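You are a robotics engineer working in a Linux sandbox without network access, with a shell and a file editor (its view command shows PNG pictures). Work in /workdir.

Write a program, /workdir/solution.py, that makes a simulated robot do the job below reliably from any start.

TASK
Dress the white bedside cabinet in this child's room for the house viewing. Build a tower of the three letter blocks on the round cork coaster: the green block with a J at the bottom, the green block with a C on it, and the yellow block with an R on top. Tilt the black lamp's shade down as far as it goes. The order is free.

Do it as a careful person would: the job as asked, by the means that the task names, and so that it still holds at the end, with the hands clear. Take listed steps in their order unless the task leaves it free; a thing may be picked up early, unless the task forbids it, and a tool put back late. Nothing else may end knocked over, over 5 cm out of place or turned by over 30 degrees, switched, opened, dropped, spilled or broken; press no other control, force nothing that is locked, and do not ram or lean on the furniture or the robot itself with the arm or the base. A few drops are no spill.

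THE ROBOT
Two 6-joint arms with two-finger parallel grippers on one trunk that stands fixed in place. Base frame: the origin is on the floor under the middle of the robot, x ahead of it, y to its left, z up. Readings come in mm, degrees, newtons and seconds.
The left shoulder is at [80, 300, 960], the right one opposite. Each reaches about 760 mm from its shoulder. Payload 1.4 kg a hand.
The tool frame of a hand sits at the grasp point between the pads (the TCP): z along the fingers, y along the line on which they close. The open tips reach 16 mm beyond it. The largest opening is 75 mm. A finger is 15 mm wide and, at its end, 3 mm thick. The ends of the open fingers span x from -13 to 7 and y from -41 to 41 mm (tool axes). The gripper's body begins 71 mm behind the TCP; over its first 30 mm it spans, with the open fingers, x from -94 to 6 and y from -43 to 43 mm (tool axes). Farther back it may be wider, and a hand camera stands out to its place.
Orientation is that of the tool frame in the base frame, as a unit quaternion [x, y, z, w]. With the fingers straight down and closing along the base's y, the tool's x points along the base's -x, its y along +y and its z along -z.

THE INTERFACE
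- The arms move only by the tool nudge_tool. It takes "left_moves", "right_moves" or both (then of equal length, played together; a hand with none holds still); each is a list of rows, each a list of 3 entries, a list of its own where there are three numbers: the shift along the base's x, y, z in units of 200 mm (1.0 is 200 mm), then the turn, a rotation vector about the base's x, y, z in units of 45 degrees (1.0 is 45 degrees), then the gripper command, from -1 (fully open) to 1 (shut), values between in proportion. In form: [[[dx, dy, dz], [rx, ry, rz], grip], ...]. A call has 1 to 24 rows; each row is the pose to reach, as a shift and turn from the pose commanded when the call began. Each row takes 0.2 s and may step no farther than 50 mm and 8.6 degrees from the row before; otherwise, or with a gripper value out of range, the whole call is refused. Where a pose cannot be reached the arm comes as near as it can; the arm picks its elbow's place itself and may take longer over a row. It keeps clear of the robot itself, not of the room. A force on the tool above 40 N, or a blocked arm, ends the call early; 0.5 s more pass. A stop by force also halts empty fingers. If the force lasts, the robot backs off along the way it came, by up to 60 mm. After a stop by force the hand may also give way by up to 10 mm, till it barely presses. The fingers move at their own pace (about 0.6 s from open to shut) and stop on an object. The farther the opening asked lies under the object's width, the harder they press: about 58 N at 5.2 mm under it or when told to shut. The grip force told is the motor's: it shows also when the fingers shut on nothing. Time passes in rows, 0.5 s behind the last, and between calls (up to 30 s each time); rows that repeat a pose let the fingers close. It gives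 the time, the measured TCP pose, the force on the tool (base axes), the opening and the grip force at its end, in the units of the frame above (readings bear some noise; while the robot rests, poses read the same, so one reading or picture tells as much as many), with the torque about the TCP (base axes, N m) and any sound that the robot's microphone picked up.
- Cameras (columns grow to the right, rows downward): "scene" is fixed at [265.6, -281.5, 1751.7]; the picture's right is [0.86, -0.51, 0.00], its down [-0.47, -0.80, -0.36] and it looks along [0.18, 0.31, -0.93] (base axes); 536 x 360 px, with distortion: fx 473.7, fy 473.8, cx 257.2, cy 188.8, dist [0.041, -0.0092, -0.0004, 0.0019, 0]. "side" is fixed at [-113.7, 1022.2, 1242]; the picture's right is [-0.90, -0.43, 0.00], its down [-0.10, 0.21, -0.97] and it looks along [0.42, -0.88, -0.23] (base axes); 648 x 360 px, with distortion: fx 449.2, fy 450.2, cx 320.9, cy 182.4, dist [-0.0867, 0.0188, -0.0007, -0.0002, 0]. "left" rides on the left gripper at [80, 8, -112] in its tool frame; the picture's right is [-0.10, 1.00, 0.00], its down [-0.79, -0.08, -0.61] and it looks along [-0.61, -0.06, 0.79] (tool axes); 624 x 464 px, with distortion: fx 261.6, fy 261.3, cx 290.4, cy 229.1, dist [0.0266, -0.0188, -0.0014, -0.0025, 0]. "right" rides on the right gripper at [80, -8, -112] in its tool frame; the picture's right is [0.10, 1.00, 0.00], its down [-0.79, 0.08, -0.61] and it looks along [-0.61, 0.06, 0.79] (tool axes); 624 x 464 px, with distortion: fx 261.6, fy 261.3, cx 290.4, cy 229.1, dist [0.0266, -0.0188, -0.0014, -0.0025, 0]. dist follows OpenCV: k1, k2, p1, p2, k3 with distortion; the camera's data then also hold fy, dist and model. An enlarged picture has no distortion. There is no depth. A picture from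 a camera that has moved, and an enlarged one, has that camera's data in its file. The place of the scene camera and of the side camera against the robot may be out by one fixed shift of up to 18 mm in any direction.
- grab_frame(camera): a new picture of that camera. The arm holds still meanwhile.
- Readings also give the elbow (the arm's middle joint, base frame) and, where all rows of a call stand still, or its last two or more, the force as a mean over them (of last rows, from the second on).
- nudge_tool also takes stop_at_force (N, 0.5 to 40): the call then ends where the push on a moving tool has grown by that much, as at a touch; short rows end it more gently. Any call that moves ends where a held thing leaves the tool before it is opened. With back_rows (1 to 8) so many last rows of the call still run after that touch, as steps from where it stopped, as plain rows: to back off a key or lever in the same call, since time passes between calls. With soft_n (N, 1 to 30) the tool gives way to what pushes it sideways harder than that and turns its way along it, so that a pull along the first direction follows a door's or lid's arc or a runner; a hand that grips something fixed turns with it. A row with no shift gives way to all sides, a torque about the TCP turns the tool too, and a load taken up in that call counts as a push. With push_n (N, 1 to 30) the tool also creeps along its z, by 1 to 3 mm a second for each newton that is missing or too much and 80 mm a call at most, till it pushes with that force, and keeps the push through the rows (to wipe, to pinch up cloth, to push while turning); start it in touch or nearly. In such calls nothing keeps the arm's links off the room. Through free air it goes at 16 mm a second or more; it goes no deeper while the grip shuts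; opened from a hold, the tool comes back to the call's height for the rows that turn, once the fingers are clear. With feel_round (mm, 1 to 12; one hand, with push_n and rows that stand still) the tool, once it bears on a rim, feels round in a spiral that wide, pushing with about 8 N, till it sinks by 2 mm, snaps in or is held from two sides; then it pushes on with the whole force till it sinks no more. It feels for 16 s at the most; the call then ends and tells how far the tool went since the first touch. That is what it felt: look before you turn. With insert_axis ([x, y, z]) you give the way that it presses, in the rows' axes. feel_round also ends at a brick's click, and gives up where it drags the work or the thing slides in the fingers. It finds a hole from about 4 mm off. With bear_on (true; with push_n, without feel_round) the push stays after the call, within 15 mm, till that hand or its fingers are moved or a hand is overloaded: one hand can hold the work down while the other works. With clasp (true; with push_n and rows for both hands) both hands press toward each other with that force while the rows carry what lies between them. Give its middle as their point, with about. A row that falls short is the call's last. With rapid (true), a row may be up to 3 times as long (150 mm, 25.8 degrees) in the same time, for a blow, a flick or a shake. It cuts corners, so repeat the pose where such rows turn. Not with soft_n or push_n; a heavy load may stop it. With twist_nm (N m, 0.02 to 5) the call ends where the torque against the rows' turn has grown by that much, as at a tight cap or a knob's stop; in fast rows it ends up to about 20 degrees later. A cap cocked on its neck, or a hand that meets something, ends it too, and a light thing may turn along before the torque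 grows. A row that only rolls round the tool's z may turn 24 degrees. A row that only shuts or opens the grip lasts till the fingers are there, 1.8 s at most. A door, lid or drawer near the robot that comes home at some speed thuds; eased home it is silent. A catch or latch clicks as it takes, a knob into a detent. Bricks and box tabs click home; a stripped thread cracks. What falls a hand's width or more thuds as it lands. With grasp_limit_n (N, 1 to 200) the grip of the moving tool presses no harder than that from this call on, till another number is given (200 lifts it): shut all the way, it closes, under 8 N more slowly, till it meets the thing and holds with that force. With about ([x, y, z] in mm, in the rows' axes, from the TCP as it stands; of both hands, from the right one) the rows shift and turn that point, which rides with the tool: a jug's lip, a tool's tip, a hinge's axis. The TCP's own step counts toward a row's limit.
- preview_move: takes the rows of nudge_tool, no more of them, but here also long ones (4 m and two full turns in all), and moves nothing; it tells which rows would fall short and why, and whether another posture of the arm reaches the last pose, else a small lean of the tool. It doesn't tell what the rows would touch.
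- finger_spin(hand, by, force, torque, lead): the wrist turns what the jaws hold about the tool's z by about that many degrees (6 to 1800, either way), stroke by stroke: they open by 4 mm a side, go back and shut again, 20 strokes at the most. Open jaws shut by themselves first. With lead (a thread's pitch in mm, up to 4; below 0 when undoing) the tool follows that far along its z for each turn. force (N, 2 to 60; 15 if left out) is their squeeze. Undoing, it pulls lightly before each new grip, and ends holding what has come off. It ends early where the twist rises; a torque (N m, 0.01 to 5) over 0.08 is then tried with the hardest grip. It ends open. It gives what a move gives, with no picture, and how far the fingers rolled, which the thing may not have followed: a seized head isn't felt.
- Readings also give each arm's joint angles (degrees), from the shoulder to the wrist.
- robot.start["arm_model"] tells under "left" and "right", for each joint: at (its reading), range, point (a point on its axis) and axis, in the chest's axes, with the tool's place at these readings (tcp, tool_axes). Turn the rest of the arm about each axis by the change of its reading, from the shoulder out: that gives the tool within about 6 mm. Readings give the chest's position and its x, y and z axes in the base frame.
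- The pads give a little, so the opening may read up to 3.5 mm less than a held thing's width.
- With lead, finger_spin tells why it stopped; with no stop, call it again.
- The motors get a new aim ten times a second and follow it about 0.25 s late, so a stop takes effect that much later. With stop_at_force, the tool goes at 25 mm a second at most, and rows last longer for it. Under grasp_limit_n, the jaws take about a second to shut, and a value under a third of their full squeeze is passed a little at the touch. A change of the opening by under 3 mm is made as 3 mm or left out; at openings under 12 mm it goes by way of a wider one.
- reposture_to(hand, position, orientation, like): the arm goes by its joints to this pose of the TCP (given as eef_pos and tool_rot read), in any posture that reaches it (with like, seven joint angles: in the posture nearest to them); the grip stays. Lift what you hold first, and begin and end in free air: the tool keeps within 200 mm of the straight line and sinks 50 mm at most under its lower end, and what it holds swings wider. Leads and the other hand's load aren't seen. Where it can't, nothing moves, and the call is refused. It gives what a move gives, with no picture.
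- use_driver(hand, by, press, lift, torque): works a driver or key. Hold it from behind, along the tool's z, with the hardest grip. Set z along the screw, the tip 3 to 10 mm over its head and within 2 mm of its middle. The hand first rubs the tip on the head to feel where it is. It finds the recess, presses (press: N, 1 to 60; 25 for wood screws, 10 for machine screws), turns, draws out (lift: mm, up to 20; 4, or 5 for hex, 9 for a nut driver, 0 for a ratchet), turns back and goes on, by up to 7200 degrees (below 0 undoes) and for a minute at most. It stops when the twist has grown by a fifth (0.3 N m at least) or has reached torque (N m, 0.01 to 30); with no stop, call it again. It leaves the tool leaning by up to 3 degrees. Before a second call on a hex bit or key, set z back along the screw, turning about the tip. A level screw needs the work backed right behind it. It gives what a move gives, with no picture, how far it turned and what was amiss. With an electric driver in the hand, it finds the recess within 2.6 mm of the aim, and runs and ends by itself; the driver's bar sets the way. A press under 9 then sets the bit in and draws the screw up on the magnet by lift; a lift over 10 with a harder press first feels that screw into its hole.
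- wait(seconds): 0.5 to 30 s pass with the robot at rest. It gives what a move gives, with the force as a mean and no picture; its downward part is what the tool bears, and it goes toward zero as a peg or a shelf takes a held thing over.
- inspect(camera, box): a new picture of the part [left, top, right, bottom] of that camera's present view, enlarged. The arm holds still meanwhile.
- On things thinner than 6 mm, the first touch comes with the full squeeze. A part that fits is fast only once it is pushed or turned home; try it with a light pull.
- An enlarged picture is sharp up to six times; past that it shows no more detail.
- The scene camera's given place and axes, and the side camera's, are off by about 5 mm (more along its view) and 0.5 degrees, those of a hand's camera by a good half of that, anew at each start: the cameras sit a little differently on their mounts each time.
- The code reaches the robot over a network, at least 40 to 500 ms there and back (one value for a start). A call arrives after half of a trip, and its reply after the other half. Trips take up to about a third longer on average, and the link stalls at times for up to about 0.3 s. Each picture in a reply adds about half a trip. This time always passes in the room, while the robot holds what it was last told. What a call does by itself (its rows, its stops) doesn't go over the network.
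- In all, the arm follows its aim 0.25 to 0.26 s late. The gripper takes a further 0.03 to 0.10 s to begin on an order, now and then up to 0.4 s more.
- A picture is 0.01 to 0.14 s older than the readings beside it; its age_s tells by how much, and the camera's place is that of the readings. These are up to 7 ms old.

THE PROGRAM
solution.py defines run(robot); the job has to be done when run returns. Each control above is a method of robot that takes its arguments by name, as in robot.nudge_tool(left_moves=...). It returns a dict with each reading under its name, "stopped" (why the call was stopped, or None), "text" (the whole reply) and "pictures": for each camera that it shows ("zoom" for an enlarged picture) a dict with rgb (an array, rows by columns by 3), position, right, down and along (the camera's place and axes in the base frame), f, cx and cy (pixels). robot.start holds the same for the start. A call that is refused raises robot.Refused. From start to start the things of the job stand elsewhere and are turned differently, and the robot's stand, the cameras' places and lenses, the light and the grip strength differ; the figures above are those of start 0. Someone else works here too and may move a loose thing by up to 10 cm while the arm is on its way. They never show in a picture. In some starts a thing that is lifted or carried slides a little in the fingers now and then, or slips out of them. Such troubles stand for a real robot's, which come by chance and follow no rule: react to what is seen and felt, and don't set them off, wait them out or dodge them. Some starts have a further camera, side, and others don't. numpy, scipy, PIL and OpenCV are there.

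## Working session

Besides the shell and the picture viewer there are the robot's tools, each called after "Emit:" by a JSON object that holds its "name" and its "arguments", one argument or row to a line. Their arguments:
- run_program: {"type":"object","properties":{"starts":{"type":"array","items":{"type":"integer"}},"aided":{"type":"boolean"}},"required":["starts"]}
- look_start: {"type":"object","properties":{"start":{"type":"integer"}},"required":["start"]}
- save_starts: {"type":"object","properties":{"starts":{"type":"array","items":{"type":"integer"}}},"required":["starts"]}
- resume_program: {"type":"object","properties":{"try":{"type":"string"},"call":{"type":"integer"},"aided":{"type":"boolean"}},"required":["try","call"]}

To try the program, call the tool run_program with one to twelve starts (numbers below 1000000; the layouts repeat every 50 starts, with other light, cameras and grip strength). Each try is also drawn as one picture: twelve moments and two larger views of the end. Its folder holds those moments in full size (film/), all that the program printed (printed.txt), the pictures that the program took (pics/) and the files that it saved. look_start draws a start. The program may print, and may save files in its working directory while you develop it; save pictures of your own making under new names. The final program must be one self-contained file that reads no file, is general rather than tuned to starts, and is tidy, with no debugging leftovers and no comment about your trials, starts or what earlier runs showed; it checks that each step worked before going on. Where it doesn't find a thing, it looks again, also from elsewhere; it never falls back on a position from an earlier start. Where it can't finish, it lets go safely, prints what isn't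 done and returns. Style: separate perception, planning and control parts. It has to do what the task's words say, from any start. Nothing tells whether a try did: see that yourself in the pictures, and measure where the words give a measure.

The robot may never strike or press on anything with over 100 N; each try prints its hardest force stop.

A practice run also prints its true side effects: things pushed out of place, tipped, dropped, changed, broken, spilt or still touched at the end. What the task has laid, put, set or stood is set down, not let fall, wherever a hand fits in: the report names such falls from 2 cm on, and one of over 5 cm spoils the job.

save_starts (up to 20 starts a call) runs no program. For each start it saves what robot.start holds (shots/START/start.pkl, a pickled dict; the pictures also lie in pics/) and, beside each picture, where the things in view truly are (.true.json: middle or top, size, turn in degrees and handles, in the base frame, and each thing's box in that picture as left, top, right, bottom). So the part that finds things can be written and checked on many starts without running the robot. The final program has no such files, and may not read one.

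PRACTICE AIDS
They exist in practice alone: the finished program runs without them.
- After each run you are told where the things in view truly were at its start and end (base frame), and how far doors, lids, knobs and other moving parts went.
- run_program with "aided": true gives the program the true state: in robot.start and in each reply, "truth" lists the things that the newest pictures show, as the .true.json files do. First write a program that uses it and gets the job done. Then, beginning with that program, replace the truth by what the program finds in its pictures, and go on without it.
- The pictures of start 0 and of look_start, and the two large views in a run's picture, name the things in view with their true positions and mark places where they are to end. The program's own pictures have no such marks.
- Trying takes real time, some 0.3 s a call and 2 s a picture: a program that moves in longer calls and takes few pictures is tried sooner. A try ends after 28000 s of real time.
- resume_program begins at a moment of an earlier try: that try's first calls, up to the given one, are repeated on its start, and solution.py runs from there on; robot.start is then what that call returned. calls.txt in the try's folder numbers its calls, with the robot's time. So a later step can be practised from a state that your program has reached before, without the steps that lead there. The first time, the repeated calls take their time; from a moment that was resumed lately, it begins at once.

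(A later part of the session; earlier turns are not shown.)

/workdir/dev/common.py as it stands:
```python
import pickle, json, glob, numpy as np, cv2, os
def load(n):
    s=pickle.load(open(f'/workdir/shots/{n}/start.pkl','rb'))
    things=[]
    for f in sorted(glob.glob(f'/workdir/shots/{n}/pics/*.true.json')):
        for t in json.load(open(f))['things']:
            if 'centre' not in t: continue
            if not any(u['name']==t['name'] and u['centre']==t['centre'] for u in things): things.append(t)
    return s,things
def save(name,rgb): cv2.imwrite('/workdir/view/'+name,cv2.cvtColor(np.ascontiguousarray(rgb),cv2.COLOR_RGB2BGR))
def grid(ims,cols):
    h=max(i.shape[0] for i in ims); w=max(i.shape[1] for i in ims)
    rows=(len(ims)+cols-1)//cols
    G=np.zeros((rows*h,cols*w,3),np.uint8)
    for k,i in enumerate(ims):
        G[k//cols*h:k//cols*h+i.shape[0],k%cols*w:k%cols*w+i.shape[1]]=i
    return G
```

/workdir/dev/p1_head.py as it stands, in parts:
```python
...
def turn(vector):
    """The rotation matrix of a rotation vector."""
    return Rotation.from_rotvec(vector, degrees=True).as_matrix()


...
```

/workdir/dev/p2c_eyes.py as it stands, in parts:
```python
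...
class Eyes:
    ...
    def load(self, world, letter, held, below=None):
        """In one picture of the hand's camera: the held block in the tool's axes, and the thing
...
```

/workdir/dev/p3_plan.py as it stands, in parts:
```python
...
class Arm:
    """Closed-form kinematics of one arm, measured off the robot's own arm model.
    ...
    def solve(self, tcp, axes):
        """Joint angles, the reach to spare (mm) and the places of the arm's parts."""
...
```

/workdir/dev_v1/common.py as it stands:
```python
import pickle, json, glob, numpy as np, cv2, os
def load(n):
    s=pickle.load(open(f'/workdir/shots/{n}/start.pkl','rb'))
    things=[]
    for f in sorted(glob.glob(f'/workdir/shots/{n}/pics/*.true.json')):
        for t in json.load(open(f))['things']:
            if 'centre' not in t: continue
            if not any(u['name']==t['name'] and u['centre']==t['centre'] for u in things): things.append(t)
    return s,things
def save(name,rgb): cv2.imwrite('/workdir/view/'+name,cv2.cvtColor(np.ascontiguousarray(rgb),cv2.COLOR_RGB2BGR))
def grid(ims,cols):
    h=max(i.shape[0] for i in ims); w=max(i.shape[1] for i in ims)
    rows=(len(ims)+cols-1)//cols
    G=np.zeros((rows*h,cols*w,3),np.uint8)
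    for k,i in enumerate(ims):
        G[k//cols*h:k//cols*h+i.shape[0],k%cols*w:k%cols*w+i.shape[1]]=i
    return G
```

Emit:
{"name": "run_program", "arguments": {
  "starts": [23,1,4,12,36,40],
  "aided": true
}}

```text
start 23: the program ran to its end; ended at 571 s after 623 calls; force stops 0; side effects: none; picture: runs/011_start23/film.png
truly, at the start (base frame, mm): letter block middle [518.0, 133.0, 737.0], turned -89.0 degrees; coaster top [562.0, 26.0, 726.0], turned -43.0 degrees; letter block middle [651.0, 156.0, 737.0], turned 19.0 degrees; letter block middle [409.0, -56.0, 737.0], turned -163.0 degrees; lamp shade middle [547.0, -50.0, 1045.0], turned to 33.0 degrees (shut -30.0, open 35.0); desk lamp middle [560.0, -145.0, 871.0], turned -82.0 degrees; lamp switch middle [559.0, -141.0, 1037.0], turned to 90.0 degrees (shut 0.0, open 90.0); coaster middle [562.0, 26.0, 723.0], turned -43.0 degrees
truly, at the end (base frame, mm): letter block middle [563.0, 27.0, 743.0], turned -160.0 degrees; coaster top [562.0, 26.0, 726.0], turned -43.0 degrees; letter block middle [564.0, 29.0, 777.0], turned -70.0 degrees; letter block middle [566.0, 28.0, 811.0], turned -159.0 degrees; lamp shade middle [547.0, -52.0, 984.0], turned to -30.0 degrees (shut -30.0, open 35.0); desk lamp middle [560.0, -145.0, 871.0], turned -82.0 degrees; lamp switch middle [554.0, -101.0, 1063.0], turned to 90.0 degrees (shut 0.0, open 90.0); coaster middle [562.0, 26.0, 723.0], turned -43.0 degrees
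truly, parts that move: lamp shade turns from -30 (shut) to 35 (open) degrees: 33 at the start, -30 to 33 on the way, -30 at the end; lamp switch turns from 0 (shut) to 90 (open) degrees: 90 at the start, 90 to 90 on the way, 90 at the end; cabinet left door turns from 0 (shut) to 105 (open) degrees: 0 at the start, 0 to 0 on the way, 0 at the end; tide pools book cover turns from 0 (shut) to 180 (open) degrees: -0 at the start, -0 to -0 on the way, -0 at the end; cabinet right door turns from 0 (shut) to 105 (open) degrees: 0 at the start, 0 to 0 on the way, 0 at the end
t was.
Looking again: J is not where it was.
Looking again: not found: a block to go by.
Looking again: not found: a block to go by.
Looking again: not found: a block to go by.
Looking again: not found: a block to go by.
Looking again: not found: a block to go by.
Looking again: not found: a block to go by.
Looking again: not found: a block to go by.
Looking again: not found: a block to go by.
Looking again: not found: a block to go by.
Looking again: not found: a block to go by.
Looking again: not found: a block to go by.
Looking again: not found: a block to go by.
Looking again: not found: a block to go by.
Looking again: not found: a block to go by.
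Not done: the last check did not pass.

start 1: the program ran to its end; ended at 194 s after 159 calls; force stops 0; side effects: none; picture: runs/011_start1/film.png
truly, at the start (base frame, mm): letter block middle [405.0, 112.0, 737.0], turned 0.0 degrees; coaster top [583.0, 24.0, 726.0], turned -16.0 degrees; letter block middle [627.0, 145.0, 737.0], turned -17.0 degrees; letter block middle [394.0, -88.0, 737.0], turned -46.0 degrees; lamp shade middle [547.0, -100.0, 1045.0], turned to 33.0 degrees (shut -30.0, open 35.0); desk lamp middle [560.0, -195.0, 871.0], turned -82.0 degrees; lamp switch middle [559.0, -191.0, 1037.0], turned to 90.0 degrees (shut 0.0, open 90.0); coaster middle [583.0, 24.0, 723.0], turned -16.0 degrees
truly, at the end (base frame, mm): letter block middle [584.0, 22.0, 743.0], turned -50.0 degrees; coaster top [583.0, 24.0, 726.0], turned -16.0 degrees; letter block middle [583.0, 23.0, 777.0], turned -50.0 degrees; letter block middle [585.0, 24.0, 811.0], turned -50.0 degrees; lamp shade middle [547.0, -102.0, 984.0], turned to -30.0 degrees (shut -30.0, open 35.0); desk lamp middle [560.0, -195.0, 871.0], turned -82.0 degrees; lamp switch middle [554.0, -151.0, 1063.0], turned to 90.0 degrees (shut 0.0, open 90.0); coaster middle [583.0, 24.0, 723.0], turned -16.0 degrees
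truly, parts that move: lamp shade turns from -30 (shut) to 35 (open) degrees: 33 at the start, -30 to 33 on the way, -30 at the end; lamp switch turns from 0 (shut) to 90 (open) degrees: 90 at the start, 90 to 90 on the way, 90 at the end; cabinet left door turns from 0 (shut) to 105 (open) degrees: 0 at the start, 0 to 0 on the way, 0 at the end; tide pools book cover turns from 0 (shut) to 180 (open) degrees: -0 at the start, -0 to -0 on the way, -0 at the end; cabinet right door turns from 0 (shut) to 105 (open) degrees: 0 at the start, 0 to 0 on the way, 0 at the end
The tower stands and the shade is down.

start 4: the program ran to its end; ended at 218 s after 194 calls; force stops 0; side effects: none; picture: runs/011_start4/film.png
truly, at the start (base frame, mm): letter block middle [512.0, 197.0, 737.0], turned -49.0 degrees; coaster top [525.0, 72.0, 726.0], turned 169.0 degrees; letter block middle [580.0, 198.0, 737.0], turned -90.0 degrees; letter block middle [469.0, -129.0, 737.0], turned 82.0 degrees; lamp shade middle [597.0, -100.0, 1045.0], turned to 33.0 degrees (shut -30.0, open 35.0); desk lamp middle [610.0, -195.0, 871.0], turned -82.0 degrees; lamp switch middle [609.0, -191.0, 1037.0], turned to 90.0 degrees (shut 0.0, open 90.0); coaster middle [525.0, 72.0, 723.0], turned 169.0 degrees
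truly, at the end (base frame, mm): letter block middle [525.0, 72.0, 743.0], turned -120.0 degrees; coaster top [525.0, 72.0, 726.0], turned 169.0 degrees; letter block middle [525.0, 72.0, 777.0], turned -120.0 degrees; letter block middle [525.0, 72.0, 811.0], turned 61.0 degrees; lamp shade middle [597.0, -102.0, 984.0], turned to -30.0 degrees (shut -30.0, open 35.0); coaster middle [525.0, 72.0, 723.0], turned 169.0 degrees; desk lamp middle [610.0, -195.0, 871.0], turned -82.0 degrees; lamp switch middle [604.0, -151.0, 1063.0], turned to 90.0 degrees (shut 0.0, open 90.0)
truly, parts that move: lamp shade turns from -30 (shut) to 35 (open) degrees: 33 at the start, -30 to 33 on the way, -30 at the end; lamp switch turns from 0 (shut) to 90 (open) degrees: 90 at the start, 90 to 90 on the way, 90 at the end; cabinet left door turns from 0 (shut) to 105 (open) degrees: 0 at the start, 0 to 0 on the way, 0 at the end; tide pools book cover turns from 0 (shut) to 180 (open) degrees: -0 at the start, -0 to -0 on the way, -0 at the end; cabinet right door turns from 0 (shut) to 105 (open) degrees: 0 at the start, 0 to 0 on the way, 0 at the end
Looking again: J is not where it was.
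The tower stands and the shade is down.

start 12: the program ran to its end; ended at 270 s after 187 calls; force stops 0; side effects: none; picture: runs/011_start12/film.png
truly, at the start (base frame, mm): letter block middle [612.0, 183.0, 737.0], turned -106.0 degrees; coaster top [620.0, 31.0, 726.0], turned 99.0 degrees; letter block middle [710.0, 132.0, 737.0], turned -150.0 degrees; letter block middle [463.0, -60.0, 737.0], turned 170.0 degrees; lamp shade middle [597.0, -100.0, 1045.0], turned to 33.0 degrees (shut -30.0, open 35.0); desk lamp middle [610.0, -195.0, 871.0], turned -82.0 degrees; lamp switch middle [609.0, -191.0, 1037.0], turned to 90.0 degrees (shut 0.0, open 90.0); coaster middle [620.0, 31.0, 723.0], turned 99.0 degrees
truly, at the end (base frame, mm): letter block middle [623.0, 30.0, 743.0], turned -124.0 degrees; coaster top [621.0, 31.0, 726.0], turned 99.0 degrees; letter block middle [622.0, 28.0, 777.0], turned 146.0 degrees; letter block middle [624.0, 27.0, 811.0], turned 147.0 degrees; lamp shade middle [597.0, -102.0, 984.0], turned to -30.0 degrees (shut -30.0, open 35.0); desk lamp middle [610.0, -195.0, 871.0], turned -82.0 degrees; lamp switch middle [604.0, -151.0, 1063.0], turned to 90.0 degrees (shut 0.0, open 90.0); coaster middle [621.0, 31.0, 723.0], turned 99.0 degrees
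truly, parts that move: lamp shade turns from -30 (shut) to 35 (open) degrees: 33 at the start, -30 to 33 on the way, -30 at the end; lamp switch turns from 0 (shut) to 90 (open) degrees: 90 at the start, 90 to 90 on the way, 90 at the end; cabinet left door turns from 0 (shut) to 105 (open) degrees: 0 at the start, 0 to 0 on the way, 0 at the end; tide pools book cover turns from 0 (shut) to 180 (open) degrees: -0 at the start, -0 to -0 on the way, -0 at the end; cabinet right door turns from 0 (shut) to 105 (open) degrees: 0 at the start, 0 to 0 on the way, 0 at the end
Looking again: R is not where it was.
The tower stands and the shade is down.

start 36: the program ran to its end; ended at 291 s after 227 calls; force stops 0; side effects: none; picture: runs/011_start36/film.png
truly, at the start (base frame, mm): letter block middle [571.0, 148.0, 737.0], turned -19.0 degrees; coaster top [499.0, 19.0, 726.0], turned 120.0 degrees; letter block middle [712.0, 71.0, 737.0], turned 111.0 degrees; letter block middle [448.0, -90.0, 737.0], turned 39.0 degrees; lamp shade middle [597.0, -150.0, 1045.0], turned to 33.0 degrees (shut -30.0, open 35.0); desk lamp middle [610.0, -245.0, 871.0], turned -82.0 degrees; lamp switch middle [609.0, -241.0, 1037.0], turned to 90.0 degrees (shut 0.0, open 90.0); coaster middle [499.0, 19.0, 723.0], turned 120.0 degrees
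truly, at the end (base frame, mm): letter block middle [497.0, 18.0, 743.0], turned -35.0 degrees; coaster top [499.0, 19.0, 726.0], turned 120.0 degrees; letter block middle [496.0, 18.0, 777.0], turned 56.0 degrees; letter block middle [498.0, 17.0, 811.0], turned 56.0 degrees; lamp shade middle [597.0, -152.0, 984.0], turned to -30.0 degrees (shut -30.0, open 35.0); lamp switch middle [604.0, -201.0, 1063.0], turned to 90.0 degrees (shut 0.0, open 90.0); desk lamp middle [610.0, -245.0, 871.0], turned -82.0 degrees; coaster middle [499.0, 19.0, 723.0], turned 120.0 degrees
truly, parts that move: lamp shade turns from -30 (shut) to 35 (open) degrees: 33 at the start, -30 to 33 on the way, -30 at the end; lamp switch turns from 0 (shut) to 90 (open) degrees: 90 at the start, 90 to 90 on the way, 90 at the end; cabinet left door turns from 0 (shut) to 105 (open) degrees: 0 at the start, 0 to 0 on the way, 0 at the end; cabinet right door turns from 0 (shut) to 105 (open) degrees: 0 at the start, 0 to 0 on the way, 0 at the end
Looking again: C is not where it was.
Looking again: C is not where it was.
The tower stands and the shade is down.

start 40: the program ran to its end; ended at 229 s after 167 calls; force stops 0; side effects: none; picture: runs/011_start40/film.png
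truly, at the start (base frame, mm): letter block middle [497.0, 200.0, 737.0], turned -31.0 degrees; coaster top [478.0, 71.0, 726.0], turned 27.0 degrees; letter block middle [636.0, 107.0, 737.0], turned 22.0 degrees; letter block middle [408.0, -72.0, 737.0], turned -82.0 degrees; lamp shade middle [547.0, -100.0, 1045.0], turned to 33.0 degrees (shut -30.0, open 35.0); desk lamp middle [560.0, -195.0, 871.0], turned -82.0 degrees; lamp switch middle [559.0, -191.0, 1037.0], turned to 90.0 degrees (shut 0.0, open 90.0); coaster middle [478.0, 71.0, 723.0], turned 27.0 degrees
truly, at the end (base frame, mm): letter block middle [478.0, 69.0, 743.0], turned -30.0 degrees; coaster top [478.0, 71.0, 726.0], turned 27.0 degrees; letter block middle [478.0, 69.0, 777.0], turned -30.0 degrees; letter block middle [480.0, 68.0, 811.0], turned -120.0 degrees; lamp shade middle [549.0, -102.0, 984.0], turned to -30.0 degrees (shut -30.0, open 35.0); coaster middle [478.0, 71.0, 723.0], turned 27.0 degrees; desk lamp middle [561.0, -195.0, 871.0], turned -83.0 degrees; lamp switch middle [555.0, -151.0, 1063.0], turned to 90.0 degrees (shut 0.0, open 90.0)
truly, parts that move: lamp shade turns from -30 (shut) to 35 (open) degrees: 33 at the start, -30 to 33 on the way, -30 at the end; lamp switch turns from 0 (shut) to 90 (open) degrees: 90 at the start, 90 to 90 on the way, 90 at the end; cabinet left door turns from 0 (shut) to 105 (open) degrees: 0 at the start, 0 to 0 on the way, 0 at the end; cabinet right door turns from 0 (shut) to 105 (open) degrees: 0 at the start, 0 to 0 on the way, 0 at the end
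The tower stands and the shade is down.
```

```bash
cd /workdir/runs; rm -rf 011*/pics; for r in 23 12 36; do echo == $r; grep -B7 "Looking again: . is not" 011_start$r/out.txt | grep -v "cal=" | cut -c1-170; done; awk '/TILT_SHADE/{f=1} f' 011_start23/out.txt | awk '/SURVEY/{f++} f==1' | cut -c1-190
```

```text
== 23
[ 10     7s]   tower True () ()
[ 10     7s] TRANSFER Transfer(letter='J', grasp=array([510.3, 131.9, 770. ,   0.9,  45. ]), opening=60.0, yaw=np.float64(-70.0), place=None)
[ 11    13s]     open 60.00 59.80
[ 12    17s]     move [471.4 131.3 808.9   0.9  45. ] err [-1.4 -1.3  1.3 -0.3  0.3] F [-2.9  2.5  1.4]
[ 13    17s]      cube green Cube([518.9 108.5 775.6] yaw 1.3 lean 3.4) q (0.94, 0.94, 0.94, 0.94, 0.94)
[ 13    17s]      letter J
[ 13    17s]    miss J ([  8.6 -23.5  13.5], [-1.9 -2.8  0.4])
Looking again: J is not where it was.
--
[ 23    23s] TRANSFER Transfer(letter='J', grasp=array([510.3, 131.9, 770. ,   0.9,  45. ]), opening=60.0, yaw=np.float64(-70.0), place=None)
[ 24    27s]     open 60.00 59.80
[ 25    31s]     move [471.4 131.3 808.9   0.9  45. ] err [ 1.6  0.9  4.5 -0.6  0.4] F [-3.   2.7  0.3]
[ 26    32s]     move [471.4 131.3 808.9   0.9  45. ] err [-0.9 -0.8  0.6 -0.4  0.1] F [-1.1  1.8  1.7]
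[ 27    32s]      cube green Cube([516.1 111.3 774.6] yaw 1.3 lean 3.1) q (0.95, 0.95, 0.95, 0.95, 0.39)
[ 27    32s]      letter J
[ 27    32s]    miss J ([  5.9 -20.5  12.5], [-1.8 -2.5  0.4])
Looking again: J is not where it was.
--
[ 37    38s] TRANSFER Transfer(letter='J', grasp=array([510.3, 131.9, 770. ,   0.9,  45. ]), opening=60.0, yaw=np.float64(-65.0), place=None)
[ 38    43s]     open 60.00 59.80
[ 39    47s]     move [471.4 131.3 808.9   0.9  45. ] err [ 1.6  2.   5.2 -0.8  0.8] F [-3.2  3.2  2.7]
[ 40    48s]     move [471.4 131.3 808.9   0.9  45. ] err [ 1.1  1.1 -0.3 -0.4 -0.2] F [-3.1  2.   1.7]
[ 41    48s]      cube green Cube([515.7 112.  774.2] yaw 1.2 lean 3.0) q (0.95, 0.95, 0.95, 0.95, 0.43)
[ 41    48s]      letter J
[ 41    48s]    miss J ([  5.5 -19.9  12.1], [-1.8 -2.4  0.3])
Looking again: J is not where it was.
--
[ 51    54s] TRANSFER Transfer(letter='J', grasp=array([510.3, 131.9, 770. ,   0.9,  45. ]), opening=60.0, yaw=np.float64(-70.0), place=None)
[ 52    59s]     open 60.00 59.80
[ 53    63s]     move [471.4 131.3 808.9   0.9  45. ] err [ 1.6  1.6  4.9 -0.6  0.2] F [-3.   2.1  1.7]
[ 54    64s]     move [471.4 131.3 808.9   0.9  45. ] err [-0.4 -0.   1.2  0.2  0.1] F [-2.4  2.   1.3]
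[ 55    64s]      cube green Cube([515.5 111.2 774.3] yaw 1.3 lean 3.1) q (0.96, 0.96, 0.96, 0.44, 0.35)
[ 55    64s]      letter J
[ 55    64s]    miss J ([  5.3 -20.7  12.3], [-1.8 -2.5  0.3])
Looking again: J is not where it was.
--
[ 65    70s] TRANSFER Transfer(letter='J', grasp=array([510.3, 131.9, 770. ,   0.9,  45. ]), opening=60.0, yaw=np.float64(-70.0), place=None)
[ 66    74s]     open 60.00 59.80
[ 67    79s]     move [471.4 131.3 808.9   0.9  45. ] err [ 1.2  2.3  6.  -0.2  1. ] F [-3.9  2.8  1.6]
[ 68    80s]     move [471.4 131.3 808.9   0.9  45. ] err [ 0.8  0.5  0.8 -0.1  0.1] F [-3.2  2.1  1.4]
[ 69    80s]      cube green Cube([515.4 111.8 774.3] yaw 1.2 lean 3.0) q (0.95, 0.95, 0.95, 0.95, 0.95)
[ 69    80s]      letter J
[ 69    80s]    miss J ([  5.1 -20.   12.3], [-1.8 -2.4  0.3])
Looking again: J is not where it was.
--
[ 79    86s] TRANSFER Transfer(letter='J', grasp=array([510.3, 131.9, 770. ,   0.9,  45. ]), opening=60.0, yaw=np.float64(-70.0), place=None)
[ 80    90s]     open 60.00 59.80
[ 81    94s]     move [471.4 131.3 808.9   0.9  45. ] err [ 2.3  2.1  7.9 -0.7  0.7] F [-2.   2.3  1.2]
[ 82    95s]     move [471.4 131.3 808.9   0.9  45. ] err [-1.  -0.6  0.5 -0.1 -0.1] F [-2.2  1.8  2. ]
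[ 83    95s]      cube green Cube([515.8 111.3 774.1] yaw 1.1 lean 2.9) q (0.94, 0.94, 0.94, 0.94, 0.39)
[ 83    95s]      letter J
[ 83    95s]    miss J ([  5.5 -20.6  12.1], [-1.8 -2.3  0.2])
Looking again: J is not where it was.
== 12
[ 92   138s]   tower True ([ 1.3 -0.2  0. ], [-0.8 -1.3  0. ]) (-34.60, -34.51)
[ 92   138s] TRANSFER Transfer(letter='R', grasp=array([472.2, -64.5, 763.8, -10.6,  40. ]), opening=60.0, yaw=np.float64(-34.50739184704025), place=None)
[ 93   140s]     open 60.00 60.00
[ 94   144s]     move [437.4 -58.  805.9 -10.6  40. ] err [ 3.1 -0.8 13.1 -0.5  1.1] F [-2.6  3.9  1.7]
[ 95   145s]     move [437.4 -58.  805.9 -10.6  40. ] err [-0.2  0.5  0.6  0.1  0.1] F [-1.1  3.   1.6]
[ 96   145s]      cube yellow None q (0.00, 0.00, 0.00, 0.00, 0.00)
[ 96   145s]    miss R None
Looking again: R is not where it was.
== 36
[ 46    61s]   tower True ([-1.9 -0.4  0. ]) (-35.03)
[ 46    61s] TRANSFER Transfer(letter='C', grasp=array([709.6,  66.4, 757.3,   4.6,  55. ]), opening=65.33333333333333, yaw=np.float64(-35.02508883614321), place=None)
[ 47    64s]     open 65.33 65.00
[ 48    68s]     move [664.7  62.9 788.9   4.6  55. ] err [ 0.6 -2.1 12.8 -0.3  0.4] F [-4.4  1.1  1.9]
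[ 49    69s]     move [664.7  62.9 788.9   4.6  55. ] err [ 0.3  1.2 -1.3  0.3  0. ] F [-7.   3.8  1.5]
[ 50    69s]      cube green None q (0.00, 0.00, 0.00, 0.00, 0.00)
[ 50    69s]    miss C None
Looking again: C is not where it was.
--
[ 96   128s]     move [715.2 121.8 757.3  19.7  55. ] err [-1.9  0.4 18.3 -0.1  1.2] F [-1.3  0.5  1.4]
[ 97   130s]     move [715.2 121.8 757.3  19.7  55. ] err [-0.3  0.4 15.6  0.   1.5] F [-1.1  0.7  1.5]
[ 98   131s]     move [715.2 121.8 757.3  19.7  55. ] err [-12.3   4.7  -9.5   0.2  -1.1] F [-5.3  1.2  2.4]
[ 99   133s]     move [715.2 121.8 757.3  19.7  55. ] err [-18.6   6.9 -21.7  -0.1  -2.6] F [-0.3  0.7 -4.1]
[100   133s]      cube green None q (0.00, 0.00, 0.00, 0.00, 0.00)
[100   133s]    miss C None
Looking again: C is not where it was.
[246   306s] SURVEY
[247   311s]     move [350. 320. 930. -35.  42.] err [ 3.9 -1.6 11.7 -1.2  1. ] F [ 2.6 -0.1 -1.2]
[248   312s]     move [350. 320. 930. -35.  42.] err [-2.5  1.3 -0.1 -0.3 -0.1] F [ 1.5 -0.3  0.5]
[250   312s]      coaster [554.3  26.9 749.3] q 0.46
[251   312s]      cube yellow None q (0.00)
[252   312s]      cube green None q (0.00, 0.00)
[253   312s]      cube green None q (0.00, 0.00)
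[254   312s]      lamp Lamp([ 554.6 -142.7  745. ] az 99.9 el -57.6) F [ 1.5 -0.3  0.5] (-30.00)
[254   312s]   search scene top 745.03 co [553.8  26.4 751. ] {} Lamp([ 554.6 -142.7  745. ] az 99.9 el -57.6)
[255   317s]     move [400. 330. 950. -60.  45.] err [-3.5  1.2 -1.6  0.6 -0.5] F [-3.  -3.2 -1.5]
[257   317s]      cube yellow None q (0.00)
[258   317s]      cube green None q (0.00, 0.00)
[259   317s]      cube green None q (0.00, 0.00)
[259   317s]   search scene top 745.03 co [553.8  26.4 751. ] {} Lamp([ 554.6 -142.7  745. ] az 99.9 el -57.6)
[260   321s]     move [350. 220. 900. -10.  45.] err [ 3.4  2.5  1.9 -0.6  0.3] F [-1.   1.1  1.3]
[262   321s]      cube yellow None q (0.00)
[263   321s]      cube green None q (0.00, 0.00)
[264   321s]      cube green None q (0.00, 0.00)
[264   321s]   search scene top 745.03 co [553.8  26.4 751. ] {} Lamp([ 554.6 -142.7  745. ] az 99.9 el -57.6)
[265   324s]     move [330. 120. 880. -25.  50.] err [ 1.8 -1.3  2.3  0.4  0.2] F [-0.3  1.2  2.9]
[267   324s]      cube yellow None q (0.00)
[268   324s]      cube green None q (0.00, 0.00)
[269   324s]      cube green None q (0.00, 0.00)
[269   324s]   search scene top 745.03 co [553.8  26.4 751. ] {} Lamp([ 554.6 -142.7  745. ] az 99.9 el -57.6)
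[271   324s]      cube yellow Cube([547.9  27.1 828. ] yaw 20.5 lean 0.7) q (0.73, 0.00)
[272   324s]      cube green Cube([548.5  30.  758.7] yaw 20.2 lean 0.6) q (0.63, 0.38)
[272   324s]      letter None
[273   324s]      cube green Cube([549.5  31.3 792.3] yaw 19.9 lean 0.3) q (0.92, 0.92, 0.92, 0.53, 0.37)
[273   324s]      letter None
[273   324s]   search side top 745.03 co [553.8  26.4 751. ] {R: Cube([546.   25.1 836. ] yaw 20.5 lean 0.0), J: Cube([546.1  27.5 768. ] yaw 20.2 lean 0.0), C: Cube([547.2  28.9 802. ] yaw 
Looking again: not found: a block to go by.
```

```bash
cd /workdir/runs; sed -n 1,42p 011_start23/out.txt | cut -c1-230; echo; awk '/^\[ 7[4-9] |^\[ [89][0-9] |^\[10[0-2] /' 011_start36/out.txt | grep -v letter | cut -c1-170
```

```text
[  1     3s]     move [ 327.4 -397.4  924.1    0.5    0.1] err [ 3.7 -1.1 -2.4 -0.1 -0.1] F [3.4 0.3 0.3]
[  1     3s] SURVEY
[  2     7s]     move [350. 320. 930. -35.  42.] err [ 2.   0.9  1.   0.3 -0.1] F [ 3.3 -1.   0.3]
[  4     7s]      coaster [554.8  27.1 748.3] q 0.72
[  5     7s]      cube green Cube([510.4 132.1 761.4] yaw 0.9 lean 0.3) q (0.81, 0.81, 0.81, 0.29, 0.17)
[  5     7s]      letter J
[  6     7s]      cube green Cube([641.2 154.5 762.9] yaw 18.5 lean 0.3) q (0.77, 0.77, 0.77, 0.77, 0.77)
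[  6     7s]      letter C
[  7     7s]      cube green None q (0.00, 0.00, 0.00, 0.00, 0.00)
[  7     7s]      cube yellow Cube([402.8 -55.  762.6] yaw 17.4 lean 0.1) q (0.99, 0.99, 0.98, 0.98, 0.98)
[  8     7s]      lamp Lamp([ 553.6 -141.8  745. ] az 99.9 el 6.8) F [ 3.3 -1.   0.3] (33.00)
[  8     7s]   search scene top 745.03 co [554.1  26.5 751. ] {J: Cube([510.3 131.9 762. ] yaw 0.9 lean 0.0), C: Cube([641.5 154.8 762. ] yaw 18.5 lean 0.0), R: Cube([402.9 -54.9 762. ] yaw 17.4 lean 0.0)} Lamp([ 553.6 -141.8  745
[  9     7s]      cube green Cube([502.1 141.6 717.9] yaw 7.3 lean 8.6) q (0.99, 0.99, 0.35, 0.35, 0.30)
[  9     7s]      letter J
[  9     7s]     calib J ([ -8.2   9.7 -44.1], [-3.3  8.   6.5])
[  9     7s]     cal= [-2.5 -3.6 -1.4 -1.  -1.2  4.6] [-14.    6.7   4.4] pose [352.4 317.  963.6 -40.9  46.1]
[ 10     7s]      cube yellow Cube([403.9 -56.  761.3] yaw 17.4 lean 0.2) q (0.96, 0.35)
[ 10     7s]    miss R ([ 1.1 -1.1 -0.8], [0.1 0.1 0. ])
[ 10     7s]   tower True () ()
[ 10     7s] TRANSFER Transfer(letter='J', grasp=array([510.3, 131.9, 770. ,   0.9,  45. ]), opening=60.0, yaw=np.float64(-70.0), place=None)
[ 11    13s]     open 60.00 59.80
[ 12    17s]     move [471.4 131.3 808.9   0.9  45. ] err [-1.4 -1.3  1.3 -0.3  0.3] F [-2.9  2.5  1.4]
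[ 13    17s]      cube green Cube([518.9 108.5 775.6] yaw 1.3 lean 3.4) q (0.94, 0.94, 0.94, 0.94, 0.94)
[ 13    17s]      letter J
[ 13    17s]    miss J ([  8.6 -23.5  13.5], [-1.9 -2.8  0.4])
Looking again: J is not where it was.
[ 13    17s] SURVEY
[ 14    21s]     move [350. 320. 930. -35.  42.] err [-3.7 -0.2 -8.4  0.5 -0.7] F [ 1.  -1.1 -3.1]
[ 15    23s]     move [350. 320. 930. -35.  42.] err [1.5 1.2 4.5 0.1 0.2] F [-2.9 -2.  -1.3]
[ 17    23s]      coaster [554.9  27.1 748.2] q 0.72
[ 18    23s]      cube yellow Cube([403.  -54.9 762. ] yaw 17.5 lean 0.2) q (0.96, 0.47)
[ 19    23s]      cube green Cube([641.2 154.5 763.1] yaw 18.5 lean 0.4) q (0.77, 0.38)
[ 19    23s]      letter C
[ 20    23s]      cube green Cube([510.3 132.  761.7] yaw 0.9 lean 0.3) q (0.81, 0.30)
[ 20    23s]      letter J
[ 21    23s]      lamp Lamp([ 553.6 -141.8  745. ] az 99.9 el 6.7) F [-2.9 -2.  -1.3] (33.00)
[ 21    23s]   search scene top 745.03 co [554.1  26.4 751. ] {R: Cube([403.  -54.9 762. ] yaw 17.5 lean 0.0), C: Cube([641.5 154.8 762. ] yaw 18.5 lean 0.0), J: Cube([510.3 131.9 762. ] yaw 0.9 lean 0.0)} Lamp([ 553.6 -141.8  745
[ 22    23s]      cube green Cube([513.  132.4 761.6] yaw 1.1 lean 0.3) q (1.00, 0.42, 0.39, 0.39)
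[ 22    23s]      letter J
[ 22    23s]     calib J ([ 2.7  0.5 -0.4], [0.3 0.  0.2])
[ 22    23s]     cal= [-2.1 -3.5 -0.9 -1.3 -1.7  5. ] [-14.7   6.8   6.2] pose [349.3 322.3 933.8 -35.2  42.3]
[ 23    23s]      cube yellow Cube([403.4 -55.9 761.4] yaw 17.4 lean 0.2) q (0.90, 0.30)

[ 74   101s]     move [715.2 121.8 757.3  19.7  55. ] err [-1.6  0.   6.5 -0.1  0.4] F [-2.  -0.2 -0.2]
[ 75   101s]      cube green Cube([718.8 118.7 749.8] yaw 19.6 lean 0.4) q (1.00, 1.00, 0.56, 0.43, 0.40)
[ 75   101s]    miss C ([ 3.6 -3.1  0.5], [ 0.2 -0.4 -0.1])
[ 75   101s]     calib C ([ 3.6 -3.1  0.5], [ 0.2 -0.4 -0.1])
[ 75   101s]     cal= [-0.6  2.  -4.1  4.4 -1.   0.3] [-1.6  8.5 10.5] pose [710.5 124.3 763.2  19.5  55.2]
[ 76   103s]     move [715.2 121.8 757.3  19.7  55. ] err [-2.4  2.4  9.3  0.2  0.9] F [-5.   2.   2.6]
[ 77   104s]     move [715.2 121.8 757.3  19.7  55. ] err [-5.1  3.3  3.4  0.1  0.2] F [-5.7  1.6  4.6]
[ 78   106s]     move [715.2 121.8 757.3  19.7  55. ] err [-6.   2.7  3.3  0.1  0.1] F [-0.7  0.9  1. ]
[ 79   107s]     move [715.2 121.8 757.3  19.7  55. ] err [-6.   2.6  2.2 -0.   0.1] F [0.9 0.  1.6]
[ 80   107s]      cube green Cube([716.2 119.5 748.1] yaw 19.5 lean 0.2) q (1.00, 1.00, 0.63, 0.62, 0.60)
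[ 80   107s]    miss C ([ 1.  -2.3 -1.2], [ 0.2 -0.1 -0.2])
[ 80   107s]     calib C ([ 1.  -2.3 -1.2], [ 0.2 -0.1 -0.2])
[ 80   107s]     cal= [-0.1  1.6 -4.8  5.3 -1.2  0.6] [-4.5  6.2  5.3] pose [708.4 126.1 760.3  19.7  55.1]
[ 81   109s]     move [715.2 121.8 757.3  19.7  55. ] err [-8.4  4.7 -2.5  0.2 -0.1] F [-3.  -0.2  1.3]
[ 82   110s]     move [715.2 121.8 757.3  19.7  55. ] err [-9.3  4.5 -5.9  0.1 -0.4] F [ 2.   0.2 -0.7]
[ 83   112s]     move [715.2 121.8 757.3  19.7  55. ] err [-12.6   5.1 -15.7  -0.1  -1.1] F [-0.8  0.9 -2.3]
[ 84   114s]     move [715.2 121.8 757.3  19.7  55. ] err [-6.2  1.9  6.6  0.2  0.4] F [-0.2  0.5 -1. ]
[ 85   114s]      cube green Cube([713.8 121.9 750.9] yaw 19.9 lean 0.2) q (1.00, 1.00, 1.00, 0.54, 0.00)
[ 85   114s]    miss C ([-1.4  0.1  1.6], [0.1 0.1 0.2])
[ 85   114s]     calib C ([-1.4  0.1  1.6], [0.1 0.1 0.2])
[ 85   114s]     cal= [-0.1  1.8 -3.9  4.2 -1.3  0.8] [-3.2  6.   9.2] pose [710.5 123.1 762.2  19.6  55.4]
[ 86   115s]     move [715.2 121.8 757.3  19.7  55. ] err [ 5.2 -2.5 29.1 -0.1  2.9] F [ 4.7 -1.5  0.1]
[ 87   117s]     move [715.2 121.8 757.3  19.7  55. ] err [-12.6   4.8  -9.2   0.   -1.4] F [0.4 0.  1.9]
[ 88   119s]     move [715.2 121.8 757.3  19.7  55. ] err [-16.5   6.2 -20.9   0.1  -2.1] F [-1.6  0.1 -1.2]
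[ 89   121s]     move [715.2 121.8 757.3  19.7  55. ] err [-5.2  2.4  0.8  0.   0.4] F [-1.9  0.8 -2.2]
[ 90   121s]      cube green Cube([715.7 122.9 749.8] yaw 19.8 lean 0.2) q (1.00, 1.00, 1.00, 0.53, 0.42)
[ 90   121s]    miss C ([0.5 1.1 0.4], [0.1 0.1 0.1])
[ 90   121s]     calib C ([0.5 1.1 0.4], [0.1 0.1 0.1])
[ 90   121s]     cal= [-0.3  1.9 -3.8  3.9 -1.1  0.6] [-2.7  6.6 10.7] pose [710.  122.4 757.8  19.6  55.6]
[ 91   122s]     move [715.2 121.8 757.3  19.7  55. ] err [-6.   2.4  0.5  0.1  0.2] F [-1.  -0.4 -1.9]
[ 92   124s]     move [715.2 121.8 757.3  19.7  55. ] err [-6.7  2.7  0.5  0.1  0.1] F [-0.7  1.2 -2.6]
[ 93   125s]     move [715.2 121.8 757.3  19.7  55. ] err [-6.4  2.4  0.2 -0.2 -0.1] F [-1.4  0.4 -2.6]
[ 94   126s]     move [715.2 121.8 757.3  19.7  55. ] err [-9.6  2.9 -4.9 -0.1 -0.6] F [-1.9  0.4 -3.5]
[ 95   126s]      cube green Cube([715.6 122.9 749.4] yaw 20.0 lean 0.2) q (1.00, 1.00, 0.55, 0.50, 0.50)
[ 95   126s]    miss C ([0.4 1.1 0.1], [0.2 0.2 0.4])
[ 95   126s]     calib C ([0.4 1.1 0.1], [0.2 0.2 0.4])
[ 95   126s]     cal= [-0.5  1.9 -3.8  3.9 -1.1  0.6] [-2.4  7.8 10.8] pose [705.9 123.2 752.1  19.3  54.5]
[ 96   128s]     move [715.2 121.8 757.3  19.7  55. ] err [-1.9  0.4 18.3 -0.1  1.2] F [-1.3  0.5  1.4]
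[ 97   130s]     move [715.2 121.8 757.3  19.7  55. ] err [-0.3  0.4 15.6  0.   1.5] F [-1.1  0.7  1.5]
[ 98   131s]     move [715.2 121.8 757.3  19.7  55. ] err [-12.3   4.7  -9.5   0.2  -1.1] F [-5.3  1.2  2.4]
[ 99   133s]     move [715.2 121.8 757.3  19.7  55. ] err [-18.6   6.9 -21.7  -0.1  -2.6] F [-0.3  0.7 -4.1]
[100   133s]      cube green None q (0.00, 0.00, 0.00, 0.00, 0.00)
[100   133s]    miss C None
[100   133s] SURVEY
```

```bash
cd /workdir/dev; grep "TRANSFER" ../runs/011_start36/out.txt | cut -c1-170; python - <<'E'
from show import *
np.set_printoptions(precision=1,suppress=True,linewidth=200)
M,st=pickle.load(open('../runs/011_start36/moves.pkl','rb')); arm=Arm(st,'left'); print(arm.limits, arm.upper, arm.fore)
p=np.array(st['left_eef_pos']); R=Rotation.from_quat(st['left_tool_rot']).as_matrix()
for kw,r in M:
    s,t,_=kw['left_moves'][-1]; p=p+np.array(s)*200; R=turn(np.array(t)*45)@R
    qc,sp,_=arm.solve(p,R); pr=np.array(r['left_eef_pos']); q,sp2,_=arm.solve(pr,Rotation.from_quat(r['left_tool_rot']).as_matrix())
    if sp2<14: print(np.array(s)*200,'cmd-read',p-pr,'spare cmd %.1f read %.1f'%(sp,sp2),qc[1:4],q[1:4],r['left_joint angles'][3],len(kw['left_moves']),kw.get('stop_at_force'))
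E
```

```text
[ 10     7s] TRANSFER Transfer(letter='J', grasp=array([570.5, 143.6, 757.3, -19.3,  25. ]), opening=60.0, yaw=np.float64(-35.0), place=None)
[ 46    61s] TRANSFER Transfer(letter='C', grasp=array([709.6,  66.4, 757.3,   4.6,  55. ]), opening=65.33333333333333, yaw=np.float64(-35.02508883614321), place=None)
[ 63    78s] TRANSFER Transfer(letter='C', grasp=array([715.2, 121.8, 757.3,  19.7,  55. ]), opening=60.0, yaw=np.float64(-34.79112009045473), place=None)
[114   143s] TRANSFER Transfer(letter='C', grasp=array([705.9, 137.3, 757.3,  -3.4,  50. ]), opening=60.0, yaw=np.float64(-34.33531253030552), place=None)
[144   190s] TRANSFER Transfer(letter='R', grasp=array([446.9, -90.9, 757.3, -51.3,  25. ]), opening=60.0, yaw=np.float64(-34.013309538207196), place=None)
[[-173.   148. ]
 [ -88.   118. ]
 [ -11.8  161.2]
 [ -74.2  101.8]
 [ -88.    88. ]
 [-118.   118. ]] 264.03541429134077 252.22363093096573
[ 19.5  12.  -15.6] cmd-read [ 2.7  0.9 -1.3] spare cmd -1.6 read 0.4 [93.8 -0.  38.4] [91.5  4.6 36.2] 17.4 6 22
[ 3.2 -1.7  5.3] cmd-read [ 8.9 -1.9 18.7] spare cmd -2.0 read 0.0 [93.5  0.  37.6] [94.8  0.6 37.6] 13.0 4 22
[ 6.2 -2.8 20. ] cmd-read [ 6.7 -1.6 12. ] spare cmd -2.6 read -0.2 [91.9 -0.  37.5] [92.8  0.  38. ] 13.3 5 22
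[-2.2  0.2 -6.7] cmd-read [ 4.9 -0.3  5.7] spare cmd -2.3 read -0.1 [92.5  0.  37.4] [92.9  0.  37.8] 15.4 3 22
[-2.2  0.2 -5.5] cmd-read [ 0.6  0.4 -3.1] spare cmd -1.9 read 0.1 [93.   0.  37.3] [91.6  2.3 35.9] 17.6 3 22
[-4.   0.1 -9. ] cmd-read [-0.6 -0.3 -6.1] spare cmd -1.7 read 0.2 [93.7  0.  37.8] [91.5  3.5 35.7] 18.1 4 22
[-1.2 -0.8 -3. ] cmd-read [-1.  -0.4 -8.9] spare cmd -1.6 read 0.2 [93.9  0.  37.8] [91.7  3.  36.2] 17.4 3 22
[-0.4 -0.1 -2.9] cmd-read [ -1.5  -0.4 -10.7] spare cmd -1.5 read 0.2 [94.2  0.  37.5] [91.8  3.  36.1] 15.9 3 22
[-1.2 -1.1 -2.5] cmd-read [-0.4 -1.5 -7.3] spare cmd -1.1 read 1.1 [94.4  0.  37.5] [90.2  7.4 33.6] 19.5 4 22
[ 1.3 -1.8  2.9] cmd-read [ 1.  -2.9 -1. ] spare cmd -1.7 read 0.2 [94.2  0.  37.5] [92.8  2.8 35.9] 16.6 4 22
[ 1.4 -1.3  6.4] cmd-read [ 5.7 -4.8 15.3] spare cmd -1.4 read 0.1 [93.6  0.  37.5] [93.7  2.7 36. ] 12.8 4 22
[ 4.7 -1.9 16.3] cmd-read [ 3.6 -3.4  9.1] spare cmd -1.5 read 0.0 [92.2  0.  37.5] [92.7  0.8 37. ] 13.1 5 22
[-2.5  1.6 -4.4] cmd-read [ -8.    2.2 -19.6] spare cmd -0.9 read 0.5 [92.5  0.  37.8] [88.9  4.9 33.4] 18.7 3 22
[-11.2   4.9 -29. ] cmd-read [-2.   0.2 -9.8] spare cmd -2.1 read 0.4 [94.7  0.  39.5] [91.7  4.6 36.7] 15.6 6 22
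[ 6.  -2.1  9.8] cmd-read [ 7.2 -3.  11.7] spare cmd -2.0 read -0.0 [94.1  0.  38.2] [95.   0.  38.9] 12.7 4 22
[ 9.2 -3.2 21.6] cmd-read [ 5.1 -2.5 11.3] spare cmd -2.1 read -0.3 [92.5  0.  36.9] [93.5  0.  37. ] 12.5 6 22
[-1.7  2.2 -0.1] cmd-read [ 4.3 -1.7 11.1] spare cmd -1.8 read 0.1 [92.3  0.  37.8] [92.3  2.2 36.3] 13.6 3 22
[-0.7  0.3 -0.1] cmd-read [ 3.9 -1.5 11.1] spare cmd -1.6 read -0.1 [92.3  0.  38. ] [93.4  0.  37.6] 12.7 3 22
[-0.4  0.1 -0. ] cmd-read [ 3.4 -1.2 11.3] spare cmd -1.3 read 0.0 [92.3  0.  38.1] [92.7  1.3 36.9] 12.4 3 22
[-0.5  0.3  0.2] cmd-read [ 5.8 -1.2 16.8] spare cmd -1.1 read -0.2 [92.3  0.  38.2] [93.7  0.  38.1] 12.2 3 22
[2.  1.5 5.8] cmd-read [ 0.4  1.5 -0.9] spare cmd -0.9 read 0.0 [91.8  0.  38.1] [91.   1.5 37. ] 15.0 4 22
[ -5.    2.3 -18. ] cmd-read [ -5.4   3.4 -16.3] spare cmd -0.7 read 1.0 [93.3 -0.  38.1] [88.7  7.1 33.2] 19.7 5 22
[ -5.8   2.  -15.4] cmd-read [ 0.2  1.5 -6.2] spare cmd -1.8 read 0.4 [94.5  0.  39. ] [91.7  4.7 36.3] 18.9 4 22
[ 5.6 -1.9 10.1] cmd-read [11.1 -2.1 16.3] spare cmd -1.9 read -0.2 [93.8  0.  38. ] [94.9  0.  39.7] 12.5 4 22
[-298.9  156.7  145.2] cmd-read [-301.2  159.4  129.2] spare cmd 270.9 read 2.8 [ -2.1 123.3  15.3] [86.9 11.9 30.8] 25.5 22 None
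```

```bash
cd /workdir/runs; for r in 011*; do echo == $r; grep "cal=" $r/out.txt | awk 'NR==1 || NR%7==0' | cut -c13-90 | head -7; grep "  miss" $r/out.txt | grep -v None | python -c "
import sys,re,numpy as np
L=[(l.split('miss')[1].split()[0],np.array(re.findall(r'-?\d+\.\d*',l.split('miss')[1]),float)) for l in sys.stdin]
print(' '.join(f'{n[0]}{np.linalg.norm(x[:3]):.0f}/{np.linalg.norm(x[3:]):.1f}' for n,x in L if np.linalg.norm(x[:3])>4))"; done
```

```text
== 011_start1
     cal= [ 0.6 -0.9 -1.2  2.1 -1.4 -1.4] [-4.6  4.6 17.2] pose [343.4 322.7 9
     cal= [ 2.5  0.5 -1.6  1.7 -2.3  0.2] [-13.3  -0.3  22.7] pose [583.7  29.
     cal= [ 1.9 -0.1 -0.3  1.5 -1.9 -0.3] [-7.7  2.5 23.3] pose [583.7  35.3 8
     cal= [ 0.9 -1.4  0.8  1.5 -1.1 -1.1] [-3.1  7.8 17.1] pose [579.   34.7 8
J5/0.4 c9/0.0 C8/0.6 J6/0.6
== 011_start12
     cal= [-1.7  0.2 -2.1  0.5  0.5  0.7] [ 9.5 -1.3 11.2] pose [370.4 312.9 9
     cal= [-0.1  0.6 -1.4  0.  -0.4  1.8] [ 5.2 -3.8 17. ] pose [628.1  21.6 7
     cal= [-1.  -0.1 -0.4 -0.4  0.4  1.4] [ 7.8 -0.1 15.9] pose [674.5 111.  7
     cal= [ 0.2  0.4  2.3 -4.1 -0.1  1.6] [  9.4 -12.3  28.7] pose [354.6 312.
     cal= [ 0.2  0.3 -1.4  0.1 -0.1  1.8] [ 0.7 -7.1 14.7] pose [629.3  21.  8
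J11/0.8 C4/0.9 c4/0.0
== 011_start23
     cal= [-2.5 -3.6 -1.4 -1.  -1.2  4.6] [-14.    6.7   4.4] pose [352.4 317.
     cal= [-2.1 -3.4 -0.9 -1.4 -1.7  5.1] [-14.9   6.7   6.8] pose [351.7 320.
     cal= [ 0.3 -0.1  1.6 -5.4 -3.5  7.5] [-14.    2.9  28.4] pose [557.6  26.
     cal= [ 0.5 -1.3  1.1 -3.3 -2.8  8.2] [-16.9  -1.8  18.7] pose [553.9  27.
     cal= [ 0.6 -1.7  1.1 -2.7 -2.6  8.3] [-16.2  -5.2  17.2] pose [556.4  25.
     cal= [-0.6 -1.7 -0.2 -1.9 -1.6  7.3] [-13.9   7.2  11.4] pose [560.4  28.
J28/3.4 J25/3.1 J24/3.0 J25/3.1 J24/3.0 J25/2.9 J23/3.0 c6/0.0 C9/1.0 J4/1.4 R5/0.9 C5/0.1
== 011_start36
     cal= [-0.9  0.7 -0.8  1.3 -1.4 -0. ] [4.3 5.2 9.2] pose [353.3 316.2 938.
     cal= [ 0.1 -0.4  2.2 -0.  -1.7  0.8] [11.   3.7 18.2] pose [502.5  22.7 7
     cal= [-0.1  1.6 -4.8  5.3 -1.2  0.6] [-4.5  6.2  5.3] pose [708.4 126.1 7
     cal= [ 0.5  0.7 -2.8  3.7 -1.6  1. ] [-4.9 -2.1  5.8] pose [704.9 133.4 7
     cal= [ 0.5 -0.1  2.3 -0.1 -1.5  1.1] [ 9.1 -0.1 21.8] pose [443.3 -89.1 7
J10/0.5 C8/0.5 C5/0.5 C7/0.7 J13/0.8 R6/0.5
== 011_start4
     cal= [ 1.4 -3.  -0.2 -0.7  2.3 -3.9] [ -6.9 -26.1   0.5] pose [346.1 305.
     cal= [-0.3 -1.3  1.2 -4.5  2.7 -5.2] [-17.4 -15.7  10.4] pose [530.3  66.
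     cal= [-0.4 -1.9  1.  -3.6  3.  -5.5] [-19.9 -22.    4.7] pose [567.6 179.
     cal= [-0.3 -3.6  2.9 -3.9  3.1 -5. ] [-14.8 -20.3  -1.3] pose [523.   57.
     cal= [-0.6 -0.9 -0.6 -3.1  3.2 -5.2] [-21.4 -15.6   4.8] pose [525.1  55.
J15/1.6 J13/1.5 c12/0.0 C5/0.4 J8/0.5 R5/0.3
== 011_start40
     cal= [-0.2  2.2 -0.9  1.6  0.2 -2.2] [14.6 -2.9  8.8] pose [361.8 314.8 9
     cal= [ 0.1  0.   1.8  1.2  0.  -1.9] [23.8  1.2 13.3] pose [486.7  70.6 7
     cal= [-0.1  0.2  0.4  2.3  0.3 -1.8] [20.7  4.2  9.6] pose [490.3  69.1 8
     cal= [-0.5  1.  -0.2  2.2  0.5 -2.1] [18.9  6.4 13.2] pose [491.   68.3 8
     cal= [-0.4  0.7  4.4 -2.   0.4 -2.2] [28.2  0.5 28.6] pose [350.  311.5 9
J11/0.2 C4/0.7 J4/0.5
```

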